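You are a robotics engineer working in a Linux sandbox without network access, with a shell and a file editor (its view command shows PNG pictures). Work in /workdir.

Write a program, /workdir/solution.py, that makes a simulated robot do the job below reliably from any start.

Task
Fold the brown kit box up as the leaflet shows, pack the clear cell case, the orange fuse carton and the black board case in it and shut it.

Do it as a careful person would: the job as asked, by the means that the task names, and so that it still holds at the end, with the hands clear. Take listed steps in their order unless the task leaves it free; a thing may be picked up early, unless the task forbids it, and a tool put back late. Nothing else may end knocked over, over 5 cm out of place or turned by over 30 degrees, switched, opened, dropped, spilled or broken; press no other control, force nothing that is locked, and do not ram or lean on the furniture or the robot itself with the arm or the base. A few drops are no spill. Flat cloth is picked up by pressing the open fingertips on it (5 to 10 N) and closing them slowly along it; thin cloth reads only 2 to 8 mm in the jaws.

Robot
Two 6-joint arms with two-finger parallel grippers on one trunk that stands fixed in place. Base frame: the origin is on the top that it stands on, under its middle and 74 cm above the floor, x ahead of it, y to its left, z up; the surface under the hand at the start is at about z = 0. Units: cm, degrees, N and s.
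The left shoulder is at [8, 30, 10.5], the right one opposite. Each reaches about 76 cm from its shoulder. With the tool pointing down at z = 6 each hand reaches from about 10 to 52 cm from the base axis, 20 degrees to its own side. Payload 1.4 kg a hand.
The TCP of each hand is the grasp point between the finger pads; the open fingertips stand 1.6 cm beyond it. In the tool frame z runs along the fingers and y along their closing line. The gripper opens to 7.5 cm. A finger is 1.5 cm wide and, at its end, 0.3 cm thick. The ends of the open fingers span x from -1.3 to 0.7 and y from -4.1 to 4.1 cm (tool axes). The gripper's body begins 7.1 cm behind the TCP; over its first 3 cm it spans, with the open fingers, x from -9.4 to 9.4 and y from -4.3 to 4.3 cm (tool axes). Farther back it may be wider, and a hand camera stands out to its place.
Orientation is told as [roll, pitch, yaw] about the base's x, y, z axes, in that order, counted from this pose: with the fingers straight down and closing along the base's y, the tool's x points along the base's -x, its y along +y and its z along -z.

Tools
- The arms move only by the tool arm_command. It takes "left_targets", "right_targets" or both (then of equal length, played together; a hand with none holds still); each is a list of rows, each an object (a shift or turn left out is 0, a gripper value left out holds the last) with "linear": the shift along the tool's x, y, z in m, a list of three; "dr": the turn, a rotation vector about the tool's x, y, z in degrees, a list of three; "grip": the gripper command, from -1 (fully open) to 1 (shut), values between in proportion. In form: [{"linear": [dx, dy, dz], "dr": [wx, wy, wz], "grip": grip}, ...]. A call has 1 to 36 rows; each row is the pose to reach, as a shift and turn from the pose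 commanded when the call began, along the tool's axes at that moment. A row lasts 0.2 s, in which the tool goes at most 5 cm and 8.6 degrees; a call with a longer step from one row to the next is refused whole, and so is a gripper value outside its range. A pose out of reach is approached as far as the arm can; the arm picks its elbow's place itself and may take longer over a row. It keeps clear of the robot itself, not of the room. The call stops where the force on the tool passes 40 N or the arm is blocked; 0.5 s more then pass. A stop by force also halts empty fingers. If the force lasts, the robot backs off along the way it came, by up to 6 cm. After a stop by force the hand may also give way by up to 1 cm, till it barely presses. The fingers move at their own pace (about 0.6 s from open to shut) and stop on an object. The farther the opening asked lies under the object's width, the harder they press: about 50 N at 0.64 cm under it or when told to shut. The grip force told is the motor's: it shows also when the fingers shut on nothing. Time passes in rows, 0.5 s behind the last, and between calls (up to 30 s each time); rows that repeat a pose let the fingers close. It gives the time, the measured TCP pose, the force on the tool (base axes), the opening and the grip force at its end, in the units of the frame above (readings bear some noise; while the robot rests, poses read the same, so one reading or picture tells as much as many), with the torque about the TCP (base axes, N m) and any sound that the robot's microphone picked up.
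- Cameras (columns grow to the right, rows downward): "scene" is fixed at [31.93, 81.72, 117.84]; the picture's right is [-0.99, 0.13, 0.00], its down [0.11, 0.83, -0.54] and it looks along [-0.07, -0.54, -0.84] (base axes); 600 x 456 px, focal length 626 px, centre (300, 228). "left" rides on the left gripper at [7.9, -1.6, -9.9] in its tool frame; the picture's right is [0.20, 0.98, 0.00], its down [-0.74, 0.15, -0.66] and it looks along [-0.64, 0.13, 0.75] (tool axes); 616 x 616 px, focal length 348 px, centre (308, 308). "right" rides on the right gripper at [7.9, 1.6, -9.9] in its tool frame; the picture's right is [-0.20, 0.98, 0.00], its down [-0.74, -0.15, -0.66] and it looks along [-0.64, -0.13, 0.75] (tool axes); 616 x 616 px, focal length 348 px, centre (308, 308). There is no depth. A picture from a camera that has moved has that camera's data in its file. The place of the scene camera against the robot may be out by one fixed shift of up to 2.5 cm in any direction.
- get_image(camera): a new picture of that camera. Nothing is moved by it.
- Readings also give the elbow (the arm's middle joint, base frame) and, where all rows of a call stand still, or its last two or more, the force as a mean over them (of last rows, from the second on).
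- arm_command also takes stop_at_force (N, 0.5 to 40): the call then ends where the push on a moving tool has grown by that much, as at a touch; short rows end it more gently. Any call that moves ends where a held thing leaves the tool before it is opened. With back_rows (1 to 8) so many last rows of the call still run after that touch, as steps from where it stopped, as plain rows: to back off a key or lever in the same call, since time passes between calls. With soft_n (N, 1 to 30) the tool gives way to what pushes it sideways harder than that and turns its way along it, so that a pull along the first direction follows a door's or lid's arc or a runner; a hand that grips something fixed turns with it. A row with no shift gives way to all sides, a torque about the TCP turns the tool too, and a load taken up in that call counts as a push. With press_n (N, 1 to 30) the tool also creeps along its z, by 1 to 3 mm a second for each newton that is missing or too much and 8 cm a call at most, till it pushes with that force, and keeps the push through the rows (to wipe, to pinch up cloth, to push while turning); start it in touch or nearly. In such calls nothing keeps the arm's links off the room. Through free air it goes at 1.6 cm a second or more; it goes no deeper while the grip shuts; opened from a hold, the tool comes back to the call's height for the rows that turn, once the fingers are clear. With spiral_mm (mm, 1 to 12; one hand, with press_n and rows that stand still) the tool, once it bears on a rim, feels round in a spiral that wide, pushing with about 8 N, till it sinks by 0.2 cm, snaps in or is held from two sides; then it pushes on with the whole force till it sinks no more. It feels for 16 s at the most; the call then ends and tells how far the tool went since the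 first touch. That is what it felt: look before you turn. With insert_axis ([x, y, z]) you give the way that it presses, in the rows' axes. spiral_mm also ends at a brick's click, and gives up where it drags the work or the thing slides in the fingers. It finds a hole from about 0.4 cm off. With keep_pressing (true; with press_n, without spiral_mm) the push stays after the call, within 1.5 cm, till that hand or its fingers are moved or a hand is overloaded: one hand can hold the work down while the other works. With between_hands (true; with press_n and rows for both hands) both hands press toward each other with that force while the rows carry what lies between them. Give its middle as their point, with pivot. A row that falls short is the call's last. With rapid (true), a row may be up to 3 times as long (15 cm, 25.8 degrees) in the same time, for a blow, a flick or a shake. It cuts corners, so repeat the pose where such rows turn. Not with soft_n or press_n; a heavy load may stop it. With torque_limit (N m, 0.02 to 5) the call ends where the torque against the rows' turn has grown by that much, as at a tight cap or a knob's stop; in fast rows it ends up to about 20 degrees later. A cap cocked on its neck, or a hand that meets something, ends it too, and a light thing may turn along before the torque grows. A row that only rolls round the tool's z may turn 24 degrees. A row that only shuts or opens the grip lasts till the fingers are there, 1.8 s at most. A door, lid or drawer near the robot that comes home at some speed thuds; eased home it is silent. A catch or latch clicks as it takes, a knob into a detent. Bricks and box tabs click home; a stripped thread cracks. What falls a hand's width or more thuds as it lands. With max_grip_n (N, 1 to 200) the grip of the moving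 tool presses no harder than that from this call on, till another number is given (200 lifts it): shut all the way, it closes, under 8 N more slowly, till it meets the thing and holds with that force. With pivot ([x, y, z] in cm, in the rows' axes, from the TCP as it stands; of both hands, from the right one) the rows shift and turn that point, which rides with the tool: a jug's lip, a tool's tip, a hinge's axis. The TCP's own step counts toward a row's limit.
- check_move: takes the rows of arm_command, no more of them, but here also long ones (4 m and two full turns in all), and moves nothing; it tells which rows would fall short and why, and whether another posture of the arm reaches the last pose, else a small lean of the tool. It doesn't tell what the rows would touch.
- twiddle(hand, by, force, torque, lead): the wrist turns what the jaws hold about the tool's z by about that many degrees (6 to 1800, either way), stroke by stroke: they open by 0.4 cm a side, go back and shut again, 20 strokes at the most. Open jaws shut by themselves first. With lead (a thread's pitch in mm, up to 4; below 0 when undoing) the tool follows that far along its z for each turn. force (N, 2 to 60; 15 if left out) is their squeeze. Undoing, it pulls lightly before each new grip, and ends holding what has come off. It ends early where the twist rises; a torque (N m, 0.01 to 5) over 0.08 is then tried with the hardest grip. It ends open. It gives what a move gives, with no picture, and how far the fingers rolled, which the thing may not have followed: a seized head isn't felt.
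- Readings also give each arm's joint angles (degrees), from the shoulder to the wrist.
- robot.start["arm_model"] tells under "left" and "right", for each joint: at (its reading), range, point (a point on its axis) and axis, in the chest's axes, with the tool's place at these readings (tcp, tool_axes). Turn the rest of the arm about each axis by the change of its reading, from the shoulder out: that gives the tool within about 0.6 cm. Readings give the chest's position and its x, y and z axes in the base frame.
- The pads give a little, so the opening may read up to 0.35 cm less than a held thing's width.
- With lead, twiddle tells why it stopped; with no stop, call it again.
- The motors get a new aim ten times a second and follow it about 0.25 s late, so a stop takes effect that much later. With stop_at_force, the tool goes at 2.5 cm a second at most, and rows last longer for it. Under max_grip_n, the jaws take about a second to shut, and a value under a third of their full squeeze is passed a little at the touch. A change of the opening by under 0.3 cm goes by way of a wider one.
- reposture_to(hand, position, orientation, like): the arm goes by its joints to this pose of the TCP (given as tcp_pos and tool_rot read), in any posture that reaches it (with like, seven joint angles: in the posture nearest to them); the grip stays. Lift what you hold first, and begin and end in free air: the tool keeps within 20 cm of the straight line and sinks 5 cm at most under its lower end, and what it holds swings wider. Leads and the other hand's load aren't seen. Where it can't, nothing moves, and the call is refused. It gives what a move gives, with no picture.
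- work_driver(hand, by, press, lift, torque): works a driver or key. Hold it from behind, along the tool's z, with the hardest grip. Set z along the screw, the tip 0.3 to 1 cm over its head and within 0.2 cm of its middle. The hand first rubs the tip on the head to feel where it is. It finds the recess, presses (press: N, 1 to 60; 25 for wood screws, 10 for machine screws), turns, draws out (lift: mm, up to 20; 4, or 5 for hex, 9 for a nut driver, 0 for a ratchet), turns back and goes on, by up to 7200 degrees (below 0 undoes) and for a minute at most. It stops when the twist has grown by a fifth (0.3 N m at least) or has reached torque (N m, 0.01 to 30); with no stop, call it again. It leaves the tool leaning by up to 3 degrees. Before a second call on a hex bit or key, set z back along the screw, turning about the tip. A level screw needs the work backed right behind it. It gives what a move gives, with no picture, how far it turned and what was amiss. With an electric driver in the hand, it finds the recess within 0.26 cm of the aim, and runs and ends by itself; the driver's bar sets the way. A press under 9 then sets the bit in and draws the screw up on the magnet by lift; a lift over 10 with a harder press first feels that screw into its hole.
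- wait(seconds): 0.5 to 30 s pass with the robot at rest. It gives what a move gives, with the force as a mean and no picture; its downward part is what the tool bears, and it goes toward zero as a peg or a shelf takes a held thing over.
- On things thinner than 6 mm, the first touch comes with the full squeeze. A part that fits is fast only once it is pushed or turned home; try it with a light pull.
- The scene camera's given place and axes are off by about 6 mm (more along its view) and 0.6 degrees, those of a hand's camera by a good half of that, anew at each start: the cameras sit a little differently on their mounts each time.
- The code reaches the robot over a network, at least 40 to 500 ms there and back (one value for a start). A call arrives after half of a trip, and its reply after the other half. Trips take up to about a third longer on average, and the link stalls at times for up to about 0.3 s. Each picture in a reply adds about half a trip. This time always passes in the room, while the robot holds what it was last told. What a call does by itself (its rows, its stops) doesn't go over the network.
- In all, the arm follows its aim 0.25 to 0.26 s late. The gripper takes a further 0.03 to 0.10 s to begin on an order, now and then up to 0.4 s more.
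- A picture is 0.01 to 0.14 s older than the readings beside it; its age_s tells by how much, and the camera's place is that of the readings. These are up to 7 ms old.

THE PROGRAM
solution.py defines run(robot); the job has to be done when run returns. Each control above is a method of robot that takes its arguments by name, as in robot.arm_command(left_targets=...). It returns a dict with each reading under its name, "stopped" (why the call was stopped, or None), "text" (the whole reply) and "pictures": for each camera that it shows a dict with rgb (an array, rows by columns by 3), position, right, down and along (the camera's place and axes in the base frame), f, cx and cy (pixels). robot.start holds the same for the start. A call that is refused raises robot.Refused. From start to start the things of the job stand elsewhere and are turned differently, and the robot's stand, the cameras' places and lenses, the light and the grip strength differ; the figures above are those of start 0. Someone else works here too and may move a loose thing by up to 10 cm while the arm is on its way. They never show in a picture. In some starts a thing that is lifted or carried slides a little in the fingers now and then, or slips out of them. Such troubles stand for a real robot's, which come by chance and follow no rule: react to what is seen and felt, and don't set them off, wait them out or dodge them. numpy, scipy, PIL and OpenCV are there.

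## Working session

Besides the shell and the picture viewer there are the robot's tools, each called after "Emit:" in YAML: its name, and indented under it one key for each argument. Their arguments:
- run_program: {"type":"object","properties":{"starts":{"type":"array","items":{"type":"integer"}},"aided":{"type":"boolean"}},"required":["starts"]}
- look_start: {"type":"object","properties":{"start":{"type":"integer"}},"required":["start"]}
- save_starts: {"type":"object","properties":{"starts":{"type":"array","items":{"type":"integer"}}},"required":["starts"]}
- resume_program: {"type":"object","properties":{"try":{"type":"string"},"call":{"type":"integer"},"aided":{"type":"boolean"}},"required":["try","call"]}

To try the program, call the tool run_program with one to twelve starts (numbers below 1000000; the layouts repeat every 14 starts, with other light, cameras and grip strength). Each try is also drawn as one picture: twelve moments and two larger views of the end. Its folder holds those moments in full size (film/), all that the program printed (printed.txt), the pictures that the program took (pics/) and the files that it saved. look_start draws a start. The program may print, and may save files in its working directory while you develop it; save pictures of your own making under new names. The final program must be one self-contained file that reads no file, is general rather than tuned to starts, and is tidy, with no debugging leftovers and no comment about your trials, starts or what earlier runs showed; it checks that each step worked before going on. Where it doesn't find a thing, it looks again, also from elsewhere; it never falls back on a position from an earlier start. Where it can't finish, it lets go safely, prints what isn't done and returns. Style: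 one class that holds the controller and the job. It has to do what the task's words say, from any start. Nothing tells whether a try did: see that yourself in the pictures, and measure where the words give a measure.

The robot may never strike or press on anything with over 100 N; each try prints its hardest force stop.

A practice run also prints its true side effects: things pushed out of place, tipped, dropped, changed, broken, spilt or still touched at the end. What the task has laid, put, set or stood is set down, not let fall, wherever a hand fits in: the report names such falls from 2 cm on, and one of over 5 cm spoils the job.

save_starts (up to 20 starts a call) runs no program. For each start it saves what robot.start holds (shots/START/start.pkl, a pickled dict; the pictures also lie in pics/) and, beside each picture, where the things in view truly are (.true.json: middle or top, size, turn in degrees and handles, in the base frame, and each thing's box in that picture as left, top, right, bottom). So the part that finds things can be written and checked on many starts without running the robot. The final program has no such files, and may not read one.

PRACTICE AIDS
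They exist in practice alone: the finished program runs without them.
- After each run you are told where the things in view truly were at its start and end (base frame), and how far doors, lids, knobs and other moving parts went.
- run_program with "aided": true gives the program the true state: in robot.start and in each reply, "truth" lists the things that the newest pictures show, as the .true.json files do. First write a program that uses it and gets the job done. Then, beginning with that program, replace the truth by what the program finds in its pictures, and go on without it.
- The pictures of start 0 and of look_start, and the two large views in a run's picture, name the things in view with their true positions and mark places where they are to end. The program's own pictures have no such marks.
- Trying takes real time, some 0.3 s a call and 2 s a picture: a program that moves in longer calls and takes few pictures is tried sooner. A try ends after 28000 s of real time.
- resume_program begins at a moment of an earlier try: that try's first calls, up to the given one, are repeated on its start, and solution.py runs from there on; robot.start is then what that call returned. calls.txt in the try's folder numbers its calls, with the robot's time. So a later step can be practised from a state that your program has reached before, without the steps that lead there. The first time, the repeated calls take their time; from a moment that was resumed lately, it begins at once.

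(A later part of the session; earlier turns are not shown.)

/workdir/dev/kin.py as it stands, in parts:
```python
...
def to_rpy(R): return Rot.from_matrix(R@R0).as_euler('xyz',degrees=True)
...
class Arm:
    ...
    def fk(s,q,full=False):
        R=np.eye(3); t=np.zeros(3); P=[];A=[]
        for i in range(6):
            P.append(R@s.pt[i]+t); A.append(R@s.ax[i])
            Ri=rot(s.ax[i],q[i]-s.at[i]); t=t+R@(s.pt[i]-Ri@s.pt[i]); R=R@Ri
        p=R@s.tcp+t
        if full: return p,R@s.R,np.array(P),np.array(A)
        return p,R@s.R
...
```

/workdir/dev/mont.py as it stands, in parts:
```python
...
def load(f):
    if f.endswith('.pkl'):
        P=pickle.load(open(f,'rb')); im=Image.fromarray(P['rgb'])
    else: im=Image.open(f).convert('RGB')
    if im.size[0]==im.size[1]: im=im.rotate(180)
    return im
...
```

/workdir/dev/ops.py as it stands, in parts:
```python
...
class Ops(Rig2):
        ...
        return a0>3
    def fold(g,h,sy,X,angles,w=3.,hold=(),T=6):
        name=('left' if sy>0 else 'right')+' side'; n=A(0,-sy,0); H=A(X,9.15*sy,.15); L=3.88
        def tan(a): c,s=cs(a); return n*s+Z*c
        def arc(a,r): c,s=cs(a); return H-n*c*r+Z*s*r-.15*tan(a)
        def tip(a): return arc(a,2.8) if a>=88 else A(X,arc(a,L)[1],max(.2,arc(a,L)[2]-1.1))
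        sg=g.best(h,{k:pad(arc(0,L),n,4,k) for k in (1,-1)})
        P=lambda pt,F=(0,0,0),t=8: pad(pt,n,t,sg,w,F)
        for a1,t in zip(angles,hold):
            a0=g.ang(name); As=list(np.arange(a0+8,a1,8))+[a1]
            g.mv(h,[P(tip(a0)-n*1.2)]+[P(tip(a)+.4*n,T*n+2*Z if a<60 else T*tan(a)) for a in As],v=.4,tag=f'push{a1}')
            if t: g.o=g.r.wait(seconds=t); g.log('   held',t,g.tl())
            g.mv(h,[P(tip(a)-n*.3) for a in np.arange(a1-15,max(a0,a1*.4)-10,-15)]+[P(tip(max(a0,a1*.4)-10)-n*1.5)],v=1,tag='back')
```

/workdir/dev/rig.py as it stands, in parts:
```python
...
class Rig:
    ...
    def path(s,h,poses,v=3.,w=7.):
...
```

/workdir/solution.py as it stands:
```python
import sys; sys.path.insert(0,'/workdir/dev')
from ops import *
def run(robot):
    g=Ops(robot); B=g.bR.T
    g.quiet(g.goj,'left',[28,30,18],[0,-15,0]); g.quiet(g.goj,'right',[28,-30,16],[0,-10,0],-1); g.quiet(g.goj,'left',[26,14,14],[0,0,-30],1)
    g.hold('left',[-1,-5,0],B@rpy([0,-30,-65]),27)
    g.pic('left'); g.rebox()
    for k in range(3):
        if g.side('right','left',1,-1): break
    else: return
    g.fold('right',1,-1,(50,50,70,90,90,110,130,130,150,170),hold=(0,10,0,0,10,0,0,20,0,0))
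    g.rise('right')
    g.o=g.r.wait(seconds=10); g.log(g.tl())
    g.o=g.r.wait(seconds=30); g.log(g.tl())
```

Emit:
run_program:
  starts: [9]
  aided: true

```text
start 9: the program ran to its end; ended at 192 s after 37 calls; force stops 0; side effects: kit box is still touched; picture: runs/020_start9/film.png
truly, at the start (base frame, cm): brown kit box middle [20.9, -14.1, 0.2], turned 139.0 degrees; clear cell case middle [0.9, -11.5, 1.2], turned 148.0 degrees; brown kit box inside top [20.8, -14.3, 0.3], turned 139.0 degrees; orange fuse carton middle [20.2, 21.5, 1.4], turned -114.0 degrees; black board case middle [10.8, -47.2, 1.1], turned 38.0 degrees; parts bin middle [53.5, 35.0, 6.3], turned -90.0 degrees; brown kit box left side middle [29.2, -21.5, 0.2], turned to 0.0 degrees (shut 90.0, open 0.0); brown kit box left front ear middle [34.8, -15.1, 0.2], turned to 0.0 degrees (shut 90.0, open 0.0); brown kit box left back ear middle [23.7, -27.7, 0.2], turned to 0.0 degrees (shut 90.0, open 0.0); leaflet middle [54.7, -15.6, 13.3], turned -85.0 degrees; brown kit box left lid wing middle [17.6, -33.2, 0.2], turned to 0.0 degrees (shut 90.0, open 0.0); brown kit box front wall middle [26.4, -7.8, 0.2], turned to -0.0 degrees (shut 90.0, open 0.0); brown kit box back wall middle [15.3, -20.4, 0.2], turned to -0.0 degrees (shut 90.0, open 0.0); brown kit box wall top middle [27.9, -6.1, 0.2], turned to -0.0 degrees (shut 90.0, open 0.0); brown kit box inner wall middle [29.4, -4.4, 0.2], turned to 0.0 degrees (shut 90.0, open 0.0); brown kit box lid middle [10.2, -26.3, 0.2], turned to -0.0 degrees (shut 90.0, open 0.0)
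truly, at the end (base frame, cm): brown kit box middle [20.8, -14.0, 0.2], turned 139.0 degrees; clear cell case middle [0.9, -11.5, 1.2], turned 148.0 degrees; brown kit box inside top [20.7, -14.2, 0.3], turned 139.0 degrees; orange fuse carton middle [20.2, 21.5, 1.4], turned -114.0 degrees; black board case middle [10.8, -47.2, 1.1], turned 38.0 degrees; brown kit box right side middle [12.4, -6.7, 0.2], turned to 0.2 degrees (shut 90.0, open 0.0); brown kit box left side middle [28.2, -20.5, 2.0], turned to 68.5 degrees (shut 90.0, open 0.0); brown kit box right front ear middle [18.1, -0.3, 0.2], turned to 0.0 degrees (shut 90.0, open 0.0); brown kit box front wall middle [26.3, -7.7, 0.2], turned to 0.1 degrees (shut 90.0, open 0.0); brown kit box left front ear middle [34.1, -14.4, 1.8], turned to -10.3 degrees (shut 90.0, open 0.0); brown kit box wall top middle [27.8, -6.0, 0.2], turned to -0.0 degrees (shut 90.0, open 0.0); brown kit box right back ear middle [7.0, -13.0, 0.2], turned to 0.2 degrees (shut 90.0, open 0.0); brown kit box back wall middle [15.3, -20.3, 0.2], turned to 0.1 degrees (shut 90.0, open 0.0); brown kit box left back ear middle [23.1, -27.0, 1.8], turned to -10.3 degrees (shut 90.0, open 0.0); brown kit box inner wall middle [29.3, -4.3, 0.2], turned to -0.0 degrees (shut 90.0, open 0.0); brown kit box right lid wing middle [2.3, -19.8, 0.2], turned to 0.0 degrees (shut 90.0, open 0.0)
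truly, parts that move: brown kit box left side turns from 90 (shut) to 0 (open) degrees: 0 at the start, 0 to 146 on the way, 68.5 at the end; brown kit box left front ear turns from 90 (shut) to 0 (open) degrees: 0 at the start, -25.8 to 0 on the way, -10.3 at the end; brown kit box left back ear turns from 90 (shut) to 0 (open) degrees: 0 at the start, -25.8 to 0 on the way, -10.3 at the end; brown kit box left lid wing turns from 90 (shut) to 0 (open) degrees: 0 at the start, 0 to 0 on the way, -0 at the end; brown kit box front wall turns from 90 (shut) to 0 (open) degrees: -0 at the start, -0 to 0.1 on the way, 0.1 at the end; brown kit box back wall turns from 90 (shut) to 0 (open) degrees: -0 at the start, -0 to 0.1 on the way, 0.1 at the end; brown kit box wall top turns from 90 (shut) to 0 (open) degrees: -0 at the start, -0 to -0 on the way, -0 at the end; brown kit box inner wall turns from 90 (shut) to 0 (open) degrees: 0 at the start, 0 to 0 on the way, -0 at the end
```

```bash
cd /workdir; d=$(ls -d runs/* | tail -1); cut -c1-170 $d/log.txt | uniq | tail -n +7 | grep -v best | sed 's/box.*//'
```

```text
#10 up r tip[-0.69  8.3   1.85] err[ 0.3 -0.5 -0.4] F[ 0.8 18.3 -1.2] w7.51 | ls=22 
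#11 off r tip[-1.01 10.1   0.6 ] err[-0.  -0.2 -0. ] F[-2.9 -1.6  3.7] w7.5 | ls=5 
#11 off l tip[-1.39 -6.13 -0.66] err[-0.4 -1.1 -1. ] F[-1.9 -2.2 27.6] w0.0 | ls=5 
#12 push50 r tip[-0.76 10.27  2.27] err[0.2 0.4 0.1] F[ 2.   9.3 -3. ] w3.05 | ls=35 
#13 back r tip[-0.48 12.82  0.43] err[ 0.5 -0.2  0. ] F[ 4.7 -4.5 -0.6] w2.99 | ls=9 
#14 push50 r tip[-0.57 10.    2.34] err[0.4 0.1 0.2] F[ 0.1  9.1 -1. ] w3.04 | ls=42 
   held 10 ls=43 
#15 back r tip[-0.58 12.41  0.48] err[ 0.4 -0.6  0.1] F[ 1.2 -4.  -0.4] w2.98 | ls=13 
#16 push70 r tip[-0.56  7.99  3.28] err[ 0.4 -0.7  0.4] F[-3.3  5.9  0.5] w3.04 | ls=78 
#17 back r tip[-0.76 12.25  0.56] err[ 0.2 -0.6  0.1] F[ 3.4 -4.7  0.9] w3.0 | ls=18 
#18 push90 r tip[-0.59  6.38  3.04] err[ 0.4 -1.  -0.1] F[-3.5  6.2 -1. ] w3.02 | ls=111 
#19 back r tip[-0.7  11.93  0.9 ] err[ 0.3 -0.8  0.1] F[ 3.9 -4.7 -0.8] w3.02 | ls=30 
#20 push90 r tip[-0.45  5.88  3.38] err[ 0.5 -1.5  0.2] F[-3.6  6.6  0.7] w3.01 | ls=117 
   held 10 ls=118 
#21 back r tip[-0.62 11.96  1.  ] err[ 0.4 -0.8  0.2] F[ 6.6 -7.5 -0.5] w3.01 | ls=34 
#22 push110 r tip[-0.53  4.9   3.13] err[ 0.5 -1.5  0.1] F[-3.1  5.5  1.6] w3.01 | ls=133 
#23 back r tip[-0.58 11.76  1.31] err[ 0.4 -0.7  0. ] F[ 3.8 -4.8 -0.8] w3.02 | ls=43 
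#24 push130 r tip[-0.39  4.82  2.8 ] err[ 0.6 -0.8  0.2] F[0.4 4.4 4.2] w3.03 | ls=136 lfe=-4 lbe=-4 
#25 back r tip[-0.78 11.79  1.6 ] err[ 0.2 -0.4 -0.1] F[ 3.3 -4.6 -0.1] w3.02 | ls=49 lfe=-1 lbe=-1 
#26 push130 r tip[-0.51  4.64  2.87] err[ 0.5 -0.9  0.3] F[-3.4  6.2  4.5] w3.03 | ls=138 lfe=-6 lbe=-6 
   held 20 ls=139 lfe=-9 lbe=-9 
#27 back r tip[-0.79 11.61  1.76] err[ 0.2 -0.5  0. ] F[ 2.2 -4.1 -0.5] w3.0 | ls=54 lfe=-1 lbe=-1 
#28 push150 r tip[-0.52  4.49  2.62] err[ 0.5 -0.4  0.7] F[-3.   4.5 10.8] w3.0 | ls=141 lfe=-14 lbe=-14 
#29 back r tip[-0.72 11.45  2.04] err[ 0.3 -0.3 -0.1] F[ 2.3 -2.9  0.5] w3.0 | ls=61 lfe=-2 lbe=-2 
#30 push170 r tip[-0.76  4.49  2.24] err[ 0.2 -0.   1.2] F[-1.7  2.5 17.6] w2.96 | ls=146 lfe=-26 lbe=-26 
#31 back r tip[-0.65 11.17  2.23] err[ 0.4 -0.2 -0.2] F[ 3.1 -3.7  0.2] w2.98 | ls=68 lfe=-10 lbe=-10 
#32 rise r tip[-0.68 11.31  7.74] err[ 0.3 -0.  -0.3] F[ 0.7 -1.8 -3.8] w2.98 | ls=68 lfe=-10 lbe=-10 
ls=68 lfe=-10 lbe=-10 
```

```bash
cd /workdir; sed -i 's/P=lambda pt,F=(0,0,0),t=8: pad(pt,n,t,sg,w,F)/P=lambda pt,F=(0,0,0),t=14: pad(pt-.3*n,n,t,sg,0,F)/; s/hold=(),T=6/hold=(),T=4/; s/P(tip(a)+.4\*n,T\*n+2\*Z if a<60/P(tip(a)+.2*n,8*n+2*Z if a<40/' dev/ops.py; sed -i 's/(50,50,70,90,90,110,130,130,150,170),hold=(0,10,0,0,10,0,0,20,0,0)/(50,50,70,90,90,110,110,130,130),hold=(0,10,0,0,10,0,20,0,20)/' solution.py
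```

```text
(no output)
```

Emit:
run_program:
  starts: [9]
  aided: true

```text
start 9: the program ran to its end; ended at 199 s after 36 calls; force stops 0; side effects: kit box is still touched; picture: runs/021_start9/film.png
truly, at the start (base frame, cm): brown kit box middle [20.9, -14.1, 0.2], turned 139.0 degrees; clear cell case middle [0.9, -11.5, 1.2], turned 148.0 degrees; brown kit box inside top [20.8, -14.3, 0.3], turned 139.0 degrees; orange fuse carton middle [20.2, 21.5, 1.4], turned -114.0 degrees; black board case middle [10.8, -47.2, 1.1], turned 38.0 degrees; parts bin middle [53.5, 35.0, 6.3], turned -90.0 degrees; brown kit box left side middle [29.2, -21.5, 0.2], turned to 0.0 degrees (shut 90.0, open 0.0); brown kit box left front ear middle [34.8, -15.1, 0.2], turned to 0.0 degrees (shut 90.0, open 0.0); brown kit box left back ear middle [23.7, -27.7, 0.2], turned to 0.0 degrees (shut 90.0, open 0.0); leaflet middle [54.7, -15.6, 13.3], turned -85.0 degrees; brown kit box left lid wing middle [17.6, -33.2, 0.2], turned to 0.0 degrees (shut 90.0, open 0.0); brown kit box front wall middle [26.4, -7.8, 0.2], turned to -0.0 degrees (shut 90.0, open 0.0); brown kit box back wall middle [15.3, -20.4, 0.2], turned to -0.0 degrees (shut 90.0, open 0.0); brown kit box wall top middle [27.9, -6.1, 0.2], turned to -0.0 degrees (shut 90.0, open 0.0); brown kit box inner wall middle [29.4, -4.4, 0.2], turned to 0.0 degrees (shut 90.0, open 0.0); brown kit box lid middle [10.2, -26.3, 0.2], turned to -0.0 degrees (shut 90.0, open 0.0)
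truly, at the end (base frame, cm): brown kit box middle [20.8, -14.0, 0.2], turned 139.0 degrees; clear cell case middle [0.9, -11.5, 1.2], turned 148.0 degrees; brown kit box inside top [20.7, -14.2, 0.3], turned 139.0 degrees; orange fuse carton middle [20.2, 21.5, 1.4], turned -114.0 degrees; black board case middle [10.8, -47.2, 1.1], turned 38.0 degrees; brown kit box right side middle [12.5, -6.7, 0.2], turned to 0.2 degrees (shut 90.0, open 0.0); brown kit box left side middle [28.0, -20.3, 2.1], turned to 79.4 degrees (shut 90.0, open 0.0); brown kit box right front ear middle [18.1, -0.3, 0.2], turned to 0.0 degrees (shut 90.0, open 0.0); brown kit box front wall middle [26.3, -7.7, 0.2], turned to 0.1 degrees (shut 90.0, open 0.0); brown kit box wall top middle [27.8, -6.0, 0.2], turned to -0.0 degrees (shut 90.0, open 0.0); brown kit box right back ear middle [7.0, -13.0, 0.2], turned to 0.2 degrees (shut 90.0, open 0.0); brown kit box left front ear middle [33.6, -13.9, 2.1], turned to -0.0 degrees (shut 90.0, open 0.0); brown kit box back wall middle [15.3, -20.3, 0.2], turned to 0.1 degrees (shut 90.0, open 0.0); brown kit box left back ear middle [22.5, -26.5, 2.0], turned to -0.1 degrees (shut 90.0, open 0.0); brown kit box inner wall middle [29.3, -4.3, 0.2], turned to -0.0 degrees (shut 90.0, open 0.0); brown kit box right lid wing middle [2.3, -19.8, 0.2], turned to 0.0 degrees (shut 90.0, open 0.0)
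truly, parts that move: brown kit box left side turns from 90 (shut) to 0 (open) degrees: 0 at the start, 0 to 133.6 on the way, 79.4 at the end; brown kit box left front ear turns from 90 (shut) to 0 (open) degrees: 0 at the start, 0 to 0 on the way, -0 at the end; brown kit box left back ear turns from 90 (shut) to 0 (open) degrees: 0 at the start, -0.1 to 0 on the way, -0.1 at the end; brown kit box left lid wing turns from 90 (shut) to 0 (open) degrees: 0 at the start, 0 to 0 on the way, -0 at the end; brown kit box front wall turns from 90 (shut) to 0 (open) degrees: -0 at the start, -0 to 0.1 on the way, 0.1 at the end; brown kit box back wall turns from 90 (shut) to 0 (open) degrees: -0 at the start, -0 to 0.1 on the way, 0.1 at the end; brown kit box wall top turns from 90 (shut) to 0 (open) degrees: -0 at the start, -0 to -0 on the way, -0 at the end; brown kit box inner wall turns from 90 (shut) to 0 (open) degrees: 0 at the start, 0 to 0 on the way, -0 at the end
```

```bash
cd /workdir; d=$(ls -d runs/* | tail -1); cut -c1-170 $d/log.txt | uniq | tail -n +7 | grep -v best | sed 's/box.*//'
```

```text
#10 up r tip[-0.74  8.31  1.88] err[ 0.3 -0.5 -0.4] F[-2.3 20.8  0. ] w7.51 | ls=23 
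#11 off r tip[-1.01 10.09  0.6 ] err[-0.  -0.2 -0. ] F[-0.1 -0.3  2.1] w7.5 | ls=5 
#11 off l tip[-1.31 -6.18 -0.67] err[-0.3 -1.2 -1. ] F[-1.7 -2.1 27.8] w0.0 | ls=5 
#12 push50 r tip[0.07 9.3  2.72] err[ 1.1 -2.6  0.8] F[-3.3  4.2 -1.7] w0.0 | ls=5 
#13 back r tip[-0.75 14.55  0.21] err[ 0.3 -0.2  0. ] F[ 5.8 -6.6 -0.7] w0.0 | ls=5 
#14 push50 r tip[-0.3   9.53  2.79] err[ 0.7 -2.3  0.9] F[-0.9  1.8 -1.9] w0.0 | ls=7 
   held 10 ls=7 
#15 back r tip[-0.85 14.64  0.21] err[ 0.2 -0.2  0. ] F[ 4.2 -4.3 -0.6] w0.0 | ls=7 
#16 push70 r tip[-0.29  8.6   3.15] err[ 0.7 -2.1  0.5] F[-4.1  4.4  0.5] w0.0 | ls=6 
#17 back r tip[-0.77 14.42  0.24] err[ 0.2 -0.3  0. ] F[ 5.2 -4.8 -0.3] w0.0 | ls=6 
#18 push90 r tip[-0.29  7.36  3.3 ] err[ 0.7 -2.   0.3] F[-3.4  2.9  0.3] w0.0 | ls=6 
#19 back r tip[-0.79 14.29  0.61] err[ 0.2 -0.2 -0. ] F[ 4.6 -4.6  0. ] w0.0 | ls=6 
#20 push90 r tip[-0.56 10.09  3.51] err[0.4 0.7 0.6] F[0.5 6.4 4.6] w0.0 | ls=72 
   held 10 ls=88 
#21 back r tip[-0.72 14.39  0.61] err[ 0.3 -0.1 -0. ] F[ 4.7 -6.1 -1.4] w0.0 | ls=50 
#22 push110 r tip[-0.86  7.87  2.97] err[ 0.1 -0.6  0.1] F[-3.9  5.5  2.1] w0.0 | ls=112 
#23 back r tip[-0.71 13.83  1.32] err[ 0.3 -0.2 -0.1] F[ 1.1 -0.9 -0.5] w0.0 | ls=56 
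#24 push110 r tip[-0.87  7.78  2.9 ] err[ 0.1 -0.7  0.1] F[-2.9  7.6 -0.5] w0.0 | ls=114 
   held 20 ls=115 
#25 back r tip[-0.81 13.7   1.68] err[ 0.2 -0.  -0.1] F[ 4.2 -3.3 -0.9] w0.0 | ls=68 
#26 push130 r tip[-0.97  7.01  2.41] err[ 0.  -0.6  0. ] F[-4.1  5.6  2.6] w0.0 | ls=131 
#27 back r tip[-0.85 12.94  2.27] err[ 0.2 -0.2  0. ] F[ 3.8 -4.  -0.5] w0.0 | ls=72 
#28 push130 r tip[-0.89  6.89  2.46] err[ 0.1 -0.7  0.1] F[-2.9  5.   1.9] w0.0 | ls=133 
   held 20 ls=134 
#29 back r tip[-0.83 12.74  2.32] err[ 0.2 -0.2 -0.1] F[ 3.  -4.3  0. ] w0.0 | ls=80 
#30 rise r tip[-0.77 12.82  7.92] err[ 0.2 -0.1 -0.1] F[-0.4 -0.3 -4.1] w0.0 | ls=80 
ls=79 
```

```bash
cd /workdir
python3 - <<'E'
import sys; sys.path.insert(0,'dev')
from kin import *
import pickle
np.set_printoptions(precision=2,suppress=True,linewidth=170)
for i in (0,9):
  s=pickle.load(open(f'shots/{i}/start.pkl','rb'))
  for h in ('left','right'):
    a=Arm(s,h); p,R,P,A=a.fk([0,0,90,90,90,0],True); print(h,p,to_rpy(R)); print(np.c_[P,A,a.rng])
  print(s['chest position'])
E
sed -n 1,60p dev/t4.py
```

```text
left [28.1  29.99 18.9 ] [ 0.   -0.01  0.01]
[[   6.     29.99    6.43    0.      0.     -1.   -148.    173.  ]
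 [   8.     29.99   10.52   -0.      1.      0.    -88.    118.  ]
 [   8.     29.99   36.93   -0.      1.     -0.      2.    175.  ]
 [  32.5    29.99   42.92   -0.      1.     -0.    -88.     88.  ]
 [  36.45   30.     35.53    1.      0.      0.      2.    178.  ]
 [  32.5    29.99   32.     -0.     -0.      1.   -118.    118.  ]]
right [ 28.1  -30.01  18.9 ] [-0.01 -0.    0.01]
[[   6.    -30.01    6.43    0.      0.      1.   -148.    173.  ]
 [   8.    -30.     10.52   -0.      1.      0.    -88.    118.  ]
 [   8.    -30.     36.92   -0.      1.      0.      2.    175.  ]
 [  32.5   -30.     42.93   -0.      1.     -0.    -88.     88.  ]
 [  36.45  -30.01   35.53   -1.     -0.     -0.      2.    178.  ]
 [  32.5   -30.01   32.      0.     -0.     -1.   -118.    118.  ]]
[-0.0, -0.01, 10.52]
left [28.11 30.01 18.88] [-0.01 -0.    0.  ]
[[   6.01   30.01    6.41    0.      0.     -1.   -148.    173.  ]
 [   8.01   30.01   10.5    -0.      1.      0.    -88.    118.  ]
 [   8.01   30.01   36.9    -0.      1.      0.      2.    175.  ]
 [  32.5    30.01   42.91   -0.      1.      0.    -88.     88.  ]
 [  36.46   30.01   35.5     1.      0.      0.      2.    178.  ]
 [  32.51   30.01   31.98   -0.      0.      1.   -118.    118.  ]]
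right [ 28.11 -29.99  18.88] [ 0. -0. -0.]
[[   6.01  -29.99    6.41    0.      0.      1.   -148.    173.  ]
 [   8.01  -29.98   10.5    -0.      1.      0.    -88.    118.  ]
 [   8.01  -29.99   36.91   -0.      1.      0.      2.    175.  ]
 [  32.51  -29.98   42.9    -0.      1.     -0.    -88.     88.  ]
 [  36.46  -29.99   35.5    -1.      0.     -0.      2.    178.  ]
 [  32.51  -29.99   31.98    0.      0.     -1.   -118.    118.  ]]
[0.01, 0.01, 10.5]
import sys; sys.path.insert(0,'/workdir/dev')
from flat import *
from scipy.optimize import least_squares
np.set_printoptions(precision=2,suppress=True,linewidth=170)
E=pickle.load(open('/workdir/dev/E9.pkl','rb')); st=pickle.load(open('/workdir/shots/9/start.pkl','rb'))
exec(open('/workdir/dev/t3.py').read().split("for h in")[0].split("start.pkl','rb'))")[1])
for h in ('left','right'):
    arm=Arm(st,h); D=[e for e in E if e['h']==h]
    Mt=np.median([e['R0'].T@(e['cam0'][0]-e['p0']) for e in D],0); MR=Rot.from_matrix([e['R0'].T@e['cam0'][1] for e in D]).mean().as_matrix()
    print(h,Mt)
    G=np.array([grav(arm,e['q']) for e in D]); Q=np.array([e['q'] for e in D]); dQ=np.sign(np.diff(np.vstack([Q[:1]*0,Q]),axis=0))
    Ls=[np.linalg.cholesky(np.linalg.inv(np.linalg.inv(e['info'])*0.6**2+np.diag([.03**2]*3+[.001**2]*3))).T for e in D]
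    for name,use in (('all',[0,2,3,5]),):
        def res(x,raw=False):
            r=[];rr=[]
            for e,g,dq,L in zip(D,G,dQ,Ls):
                q=e['q']+x[:6]+x[12:18]*g*(0 in use)+x[18:24]*dq*(2 in use)
                p,R=arm.fk(q)
                if 3 in use: R=R@Rot.from_rotvec(x[24:27],degrees=True).as_matrix()
                if 4 in use: R=Rot.from_rotvec(x[27:30],degrees=True).as_matrix()@R
                if 5 in use:
                    B=Rot.from_rotvec(x[30:33],degrees=True).as_matrix(); p=B@(p-arm.pt[0])+arm.pt[0]+x[33:36]/5; R=B@R
                c=p+R@(Mt+x[6:9]); Rc=R@Rot.from_rotvec(x[9:12],degrees=True).as_matrix()@MR
                d=np.r_[c-e['c'],Rot.from_matrix(Rc@e['R'].T).as_rotvec()]
                r.append(L@d); rr.append(np.r_[d[:3]+np.cross(d[3:],p-c),np.degrees(d[3:])])
            if raw: return np.array(rr)
            return np.r_[np.concatenate(r),x[:6]/3,x[6:9]/.3,x[9:12]/.4,x[12:]/3]
        o=least_squares(res,np.zeros(36),loss='soft_l1',max_nfev=25); x=o.x
        print(name,'cost',round(o.cost),'tcp rms',res(x,True).std(0),'\n   off',x[:6],'mount',x[6:12],'sag',x[12:18],'dir',x[18:24],'\n   tool',x[24:27],'world',x[27:30],'base',x[30:33],x[33:36]/5)
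    pickle.dump(dict(x=x,Mt=Mt,MR=MR),open(f'/workdir/dev/cal9_{h}.pkl','wb'))
```

```bash
cd /workdir; ls dev; ls runs | tail -5; wc -l dev/*.py solution.py
```

```text
D9.pkl
E9.pkl
__pycache__
cal9_left.pkl
cal9_right.pkl
flat.py
kin.py
kp.py
mont.py
ops.py
rig.py
rig2.py
t1.py
t2.py
t3.py
t4.py
t5.py
top.py
017_start9
018_start9
019_start9
020_start9
021_start9
   51 dev/flat.py
   36 dev/kin.py
    7 dev/kp.py
   15 dev/mont.py
   54 dev/ops.py
   66 dev/rig.py
   83 dev/rig2.py
   21 dev/t1.py
   64 dev/t2.py
   28 dev/t3.py
   30 dev/t4.py
   14 dev/t5.py
   22 dev/top.py
   14 solution.py
  505 total
```

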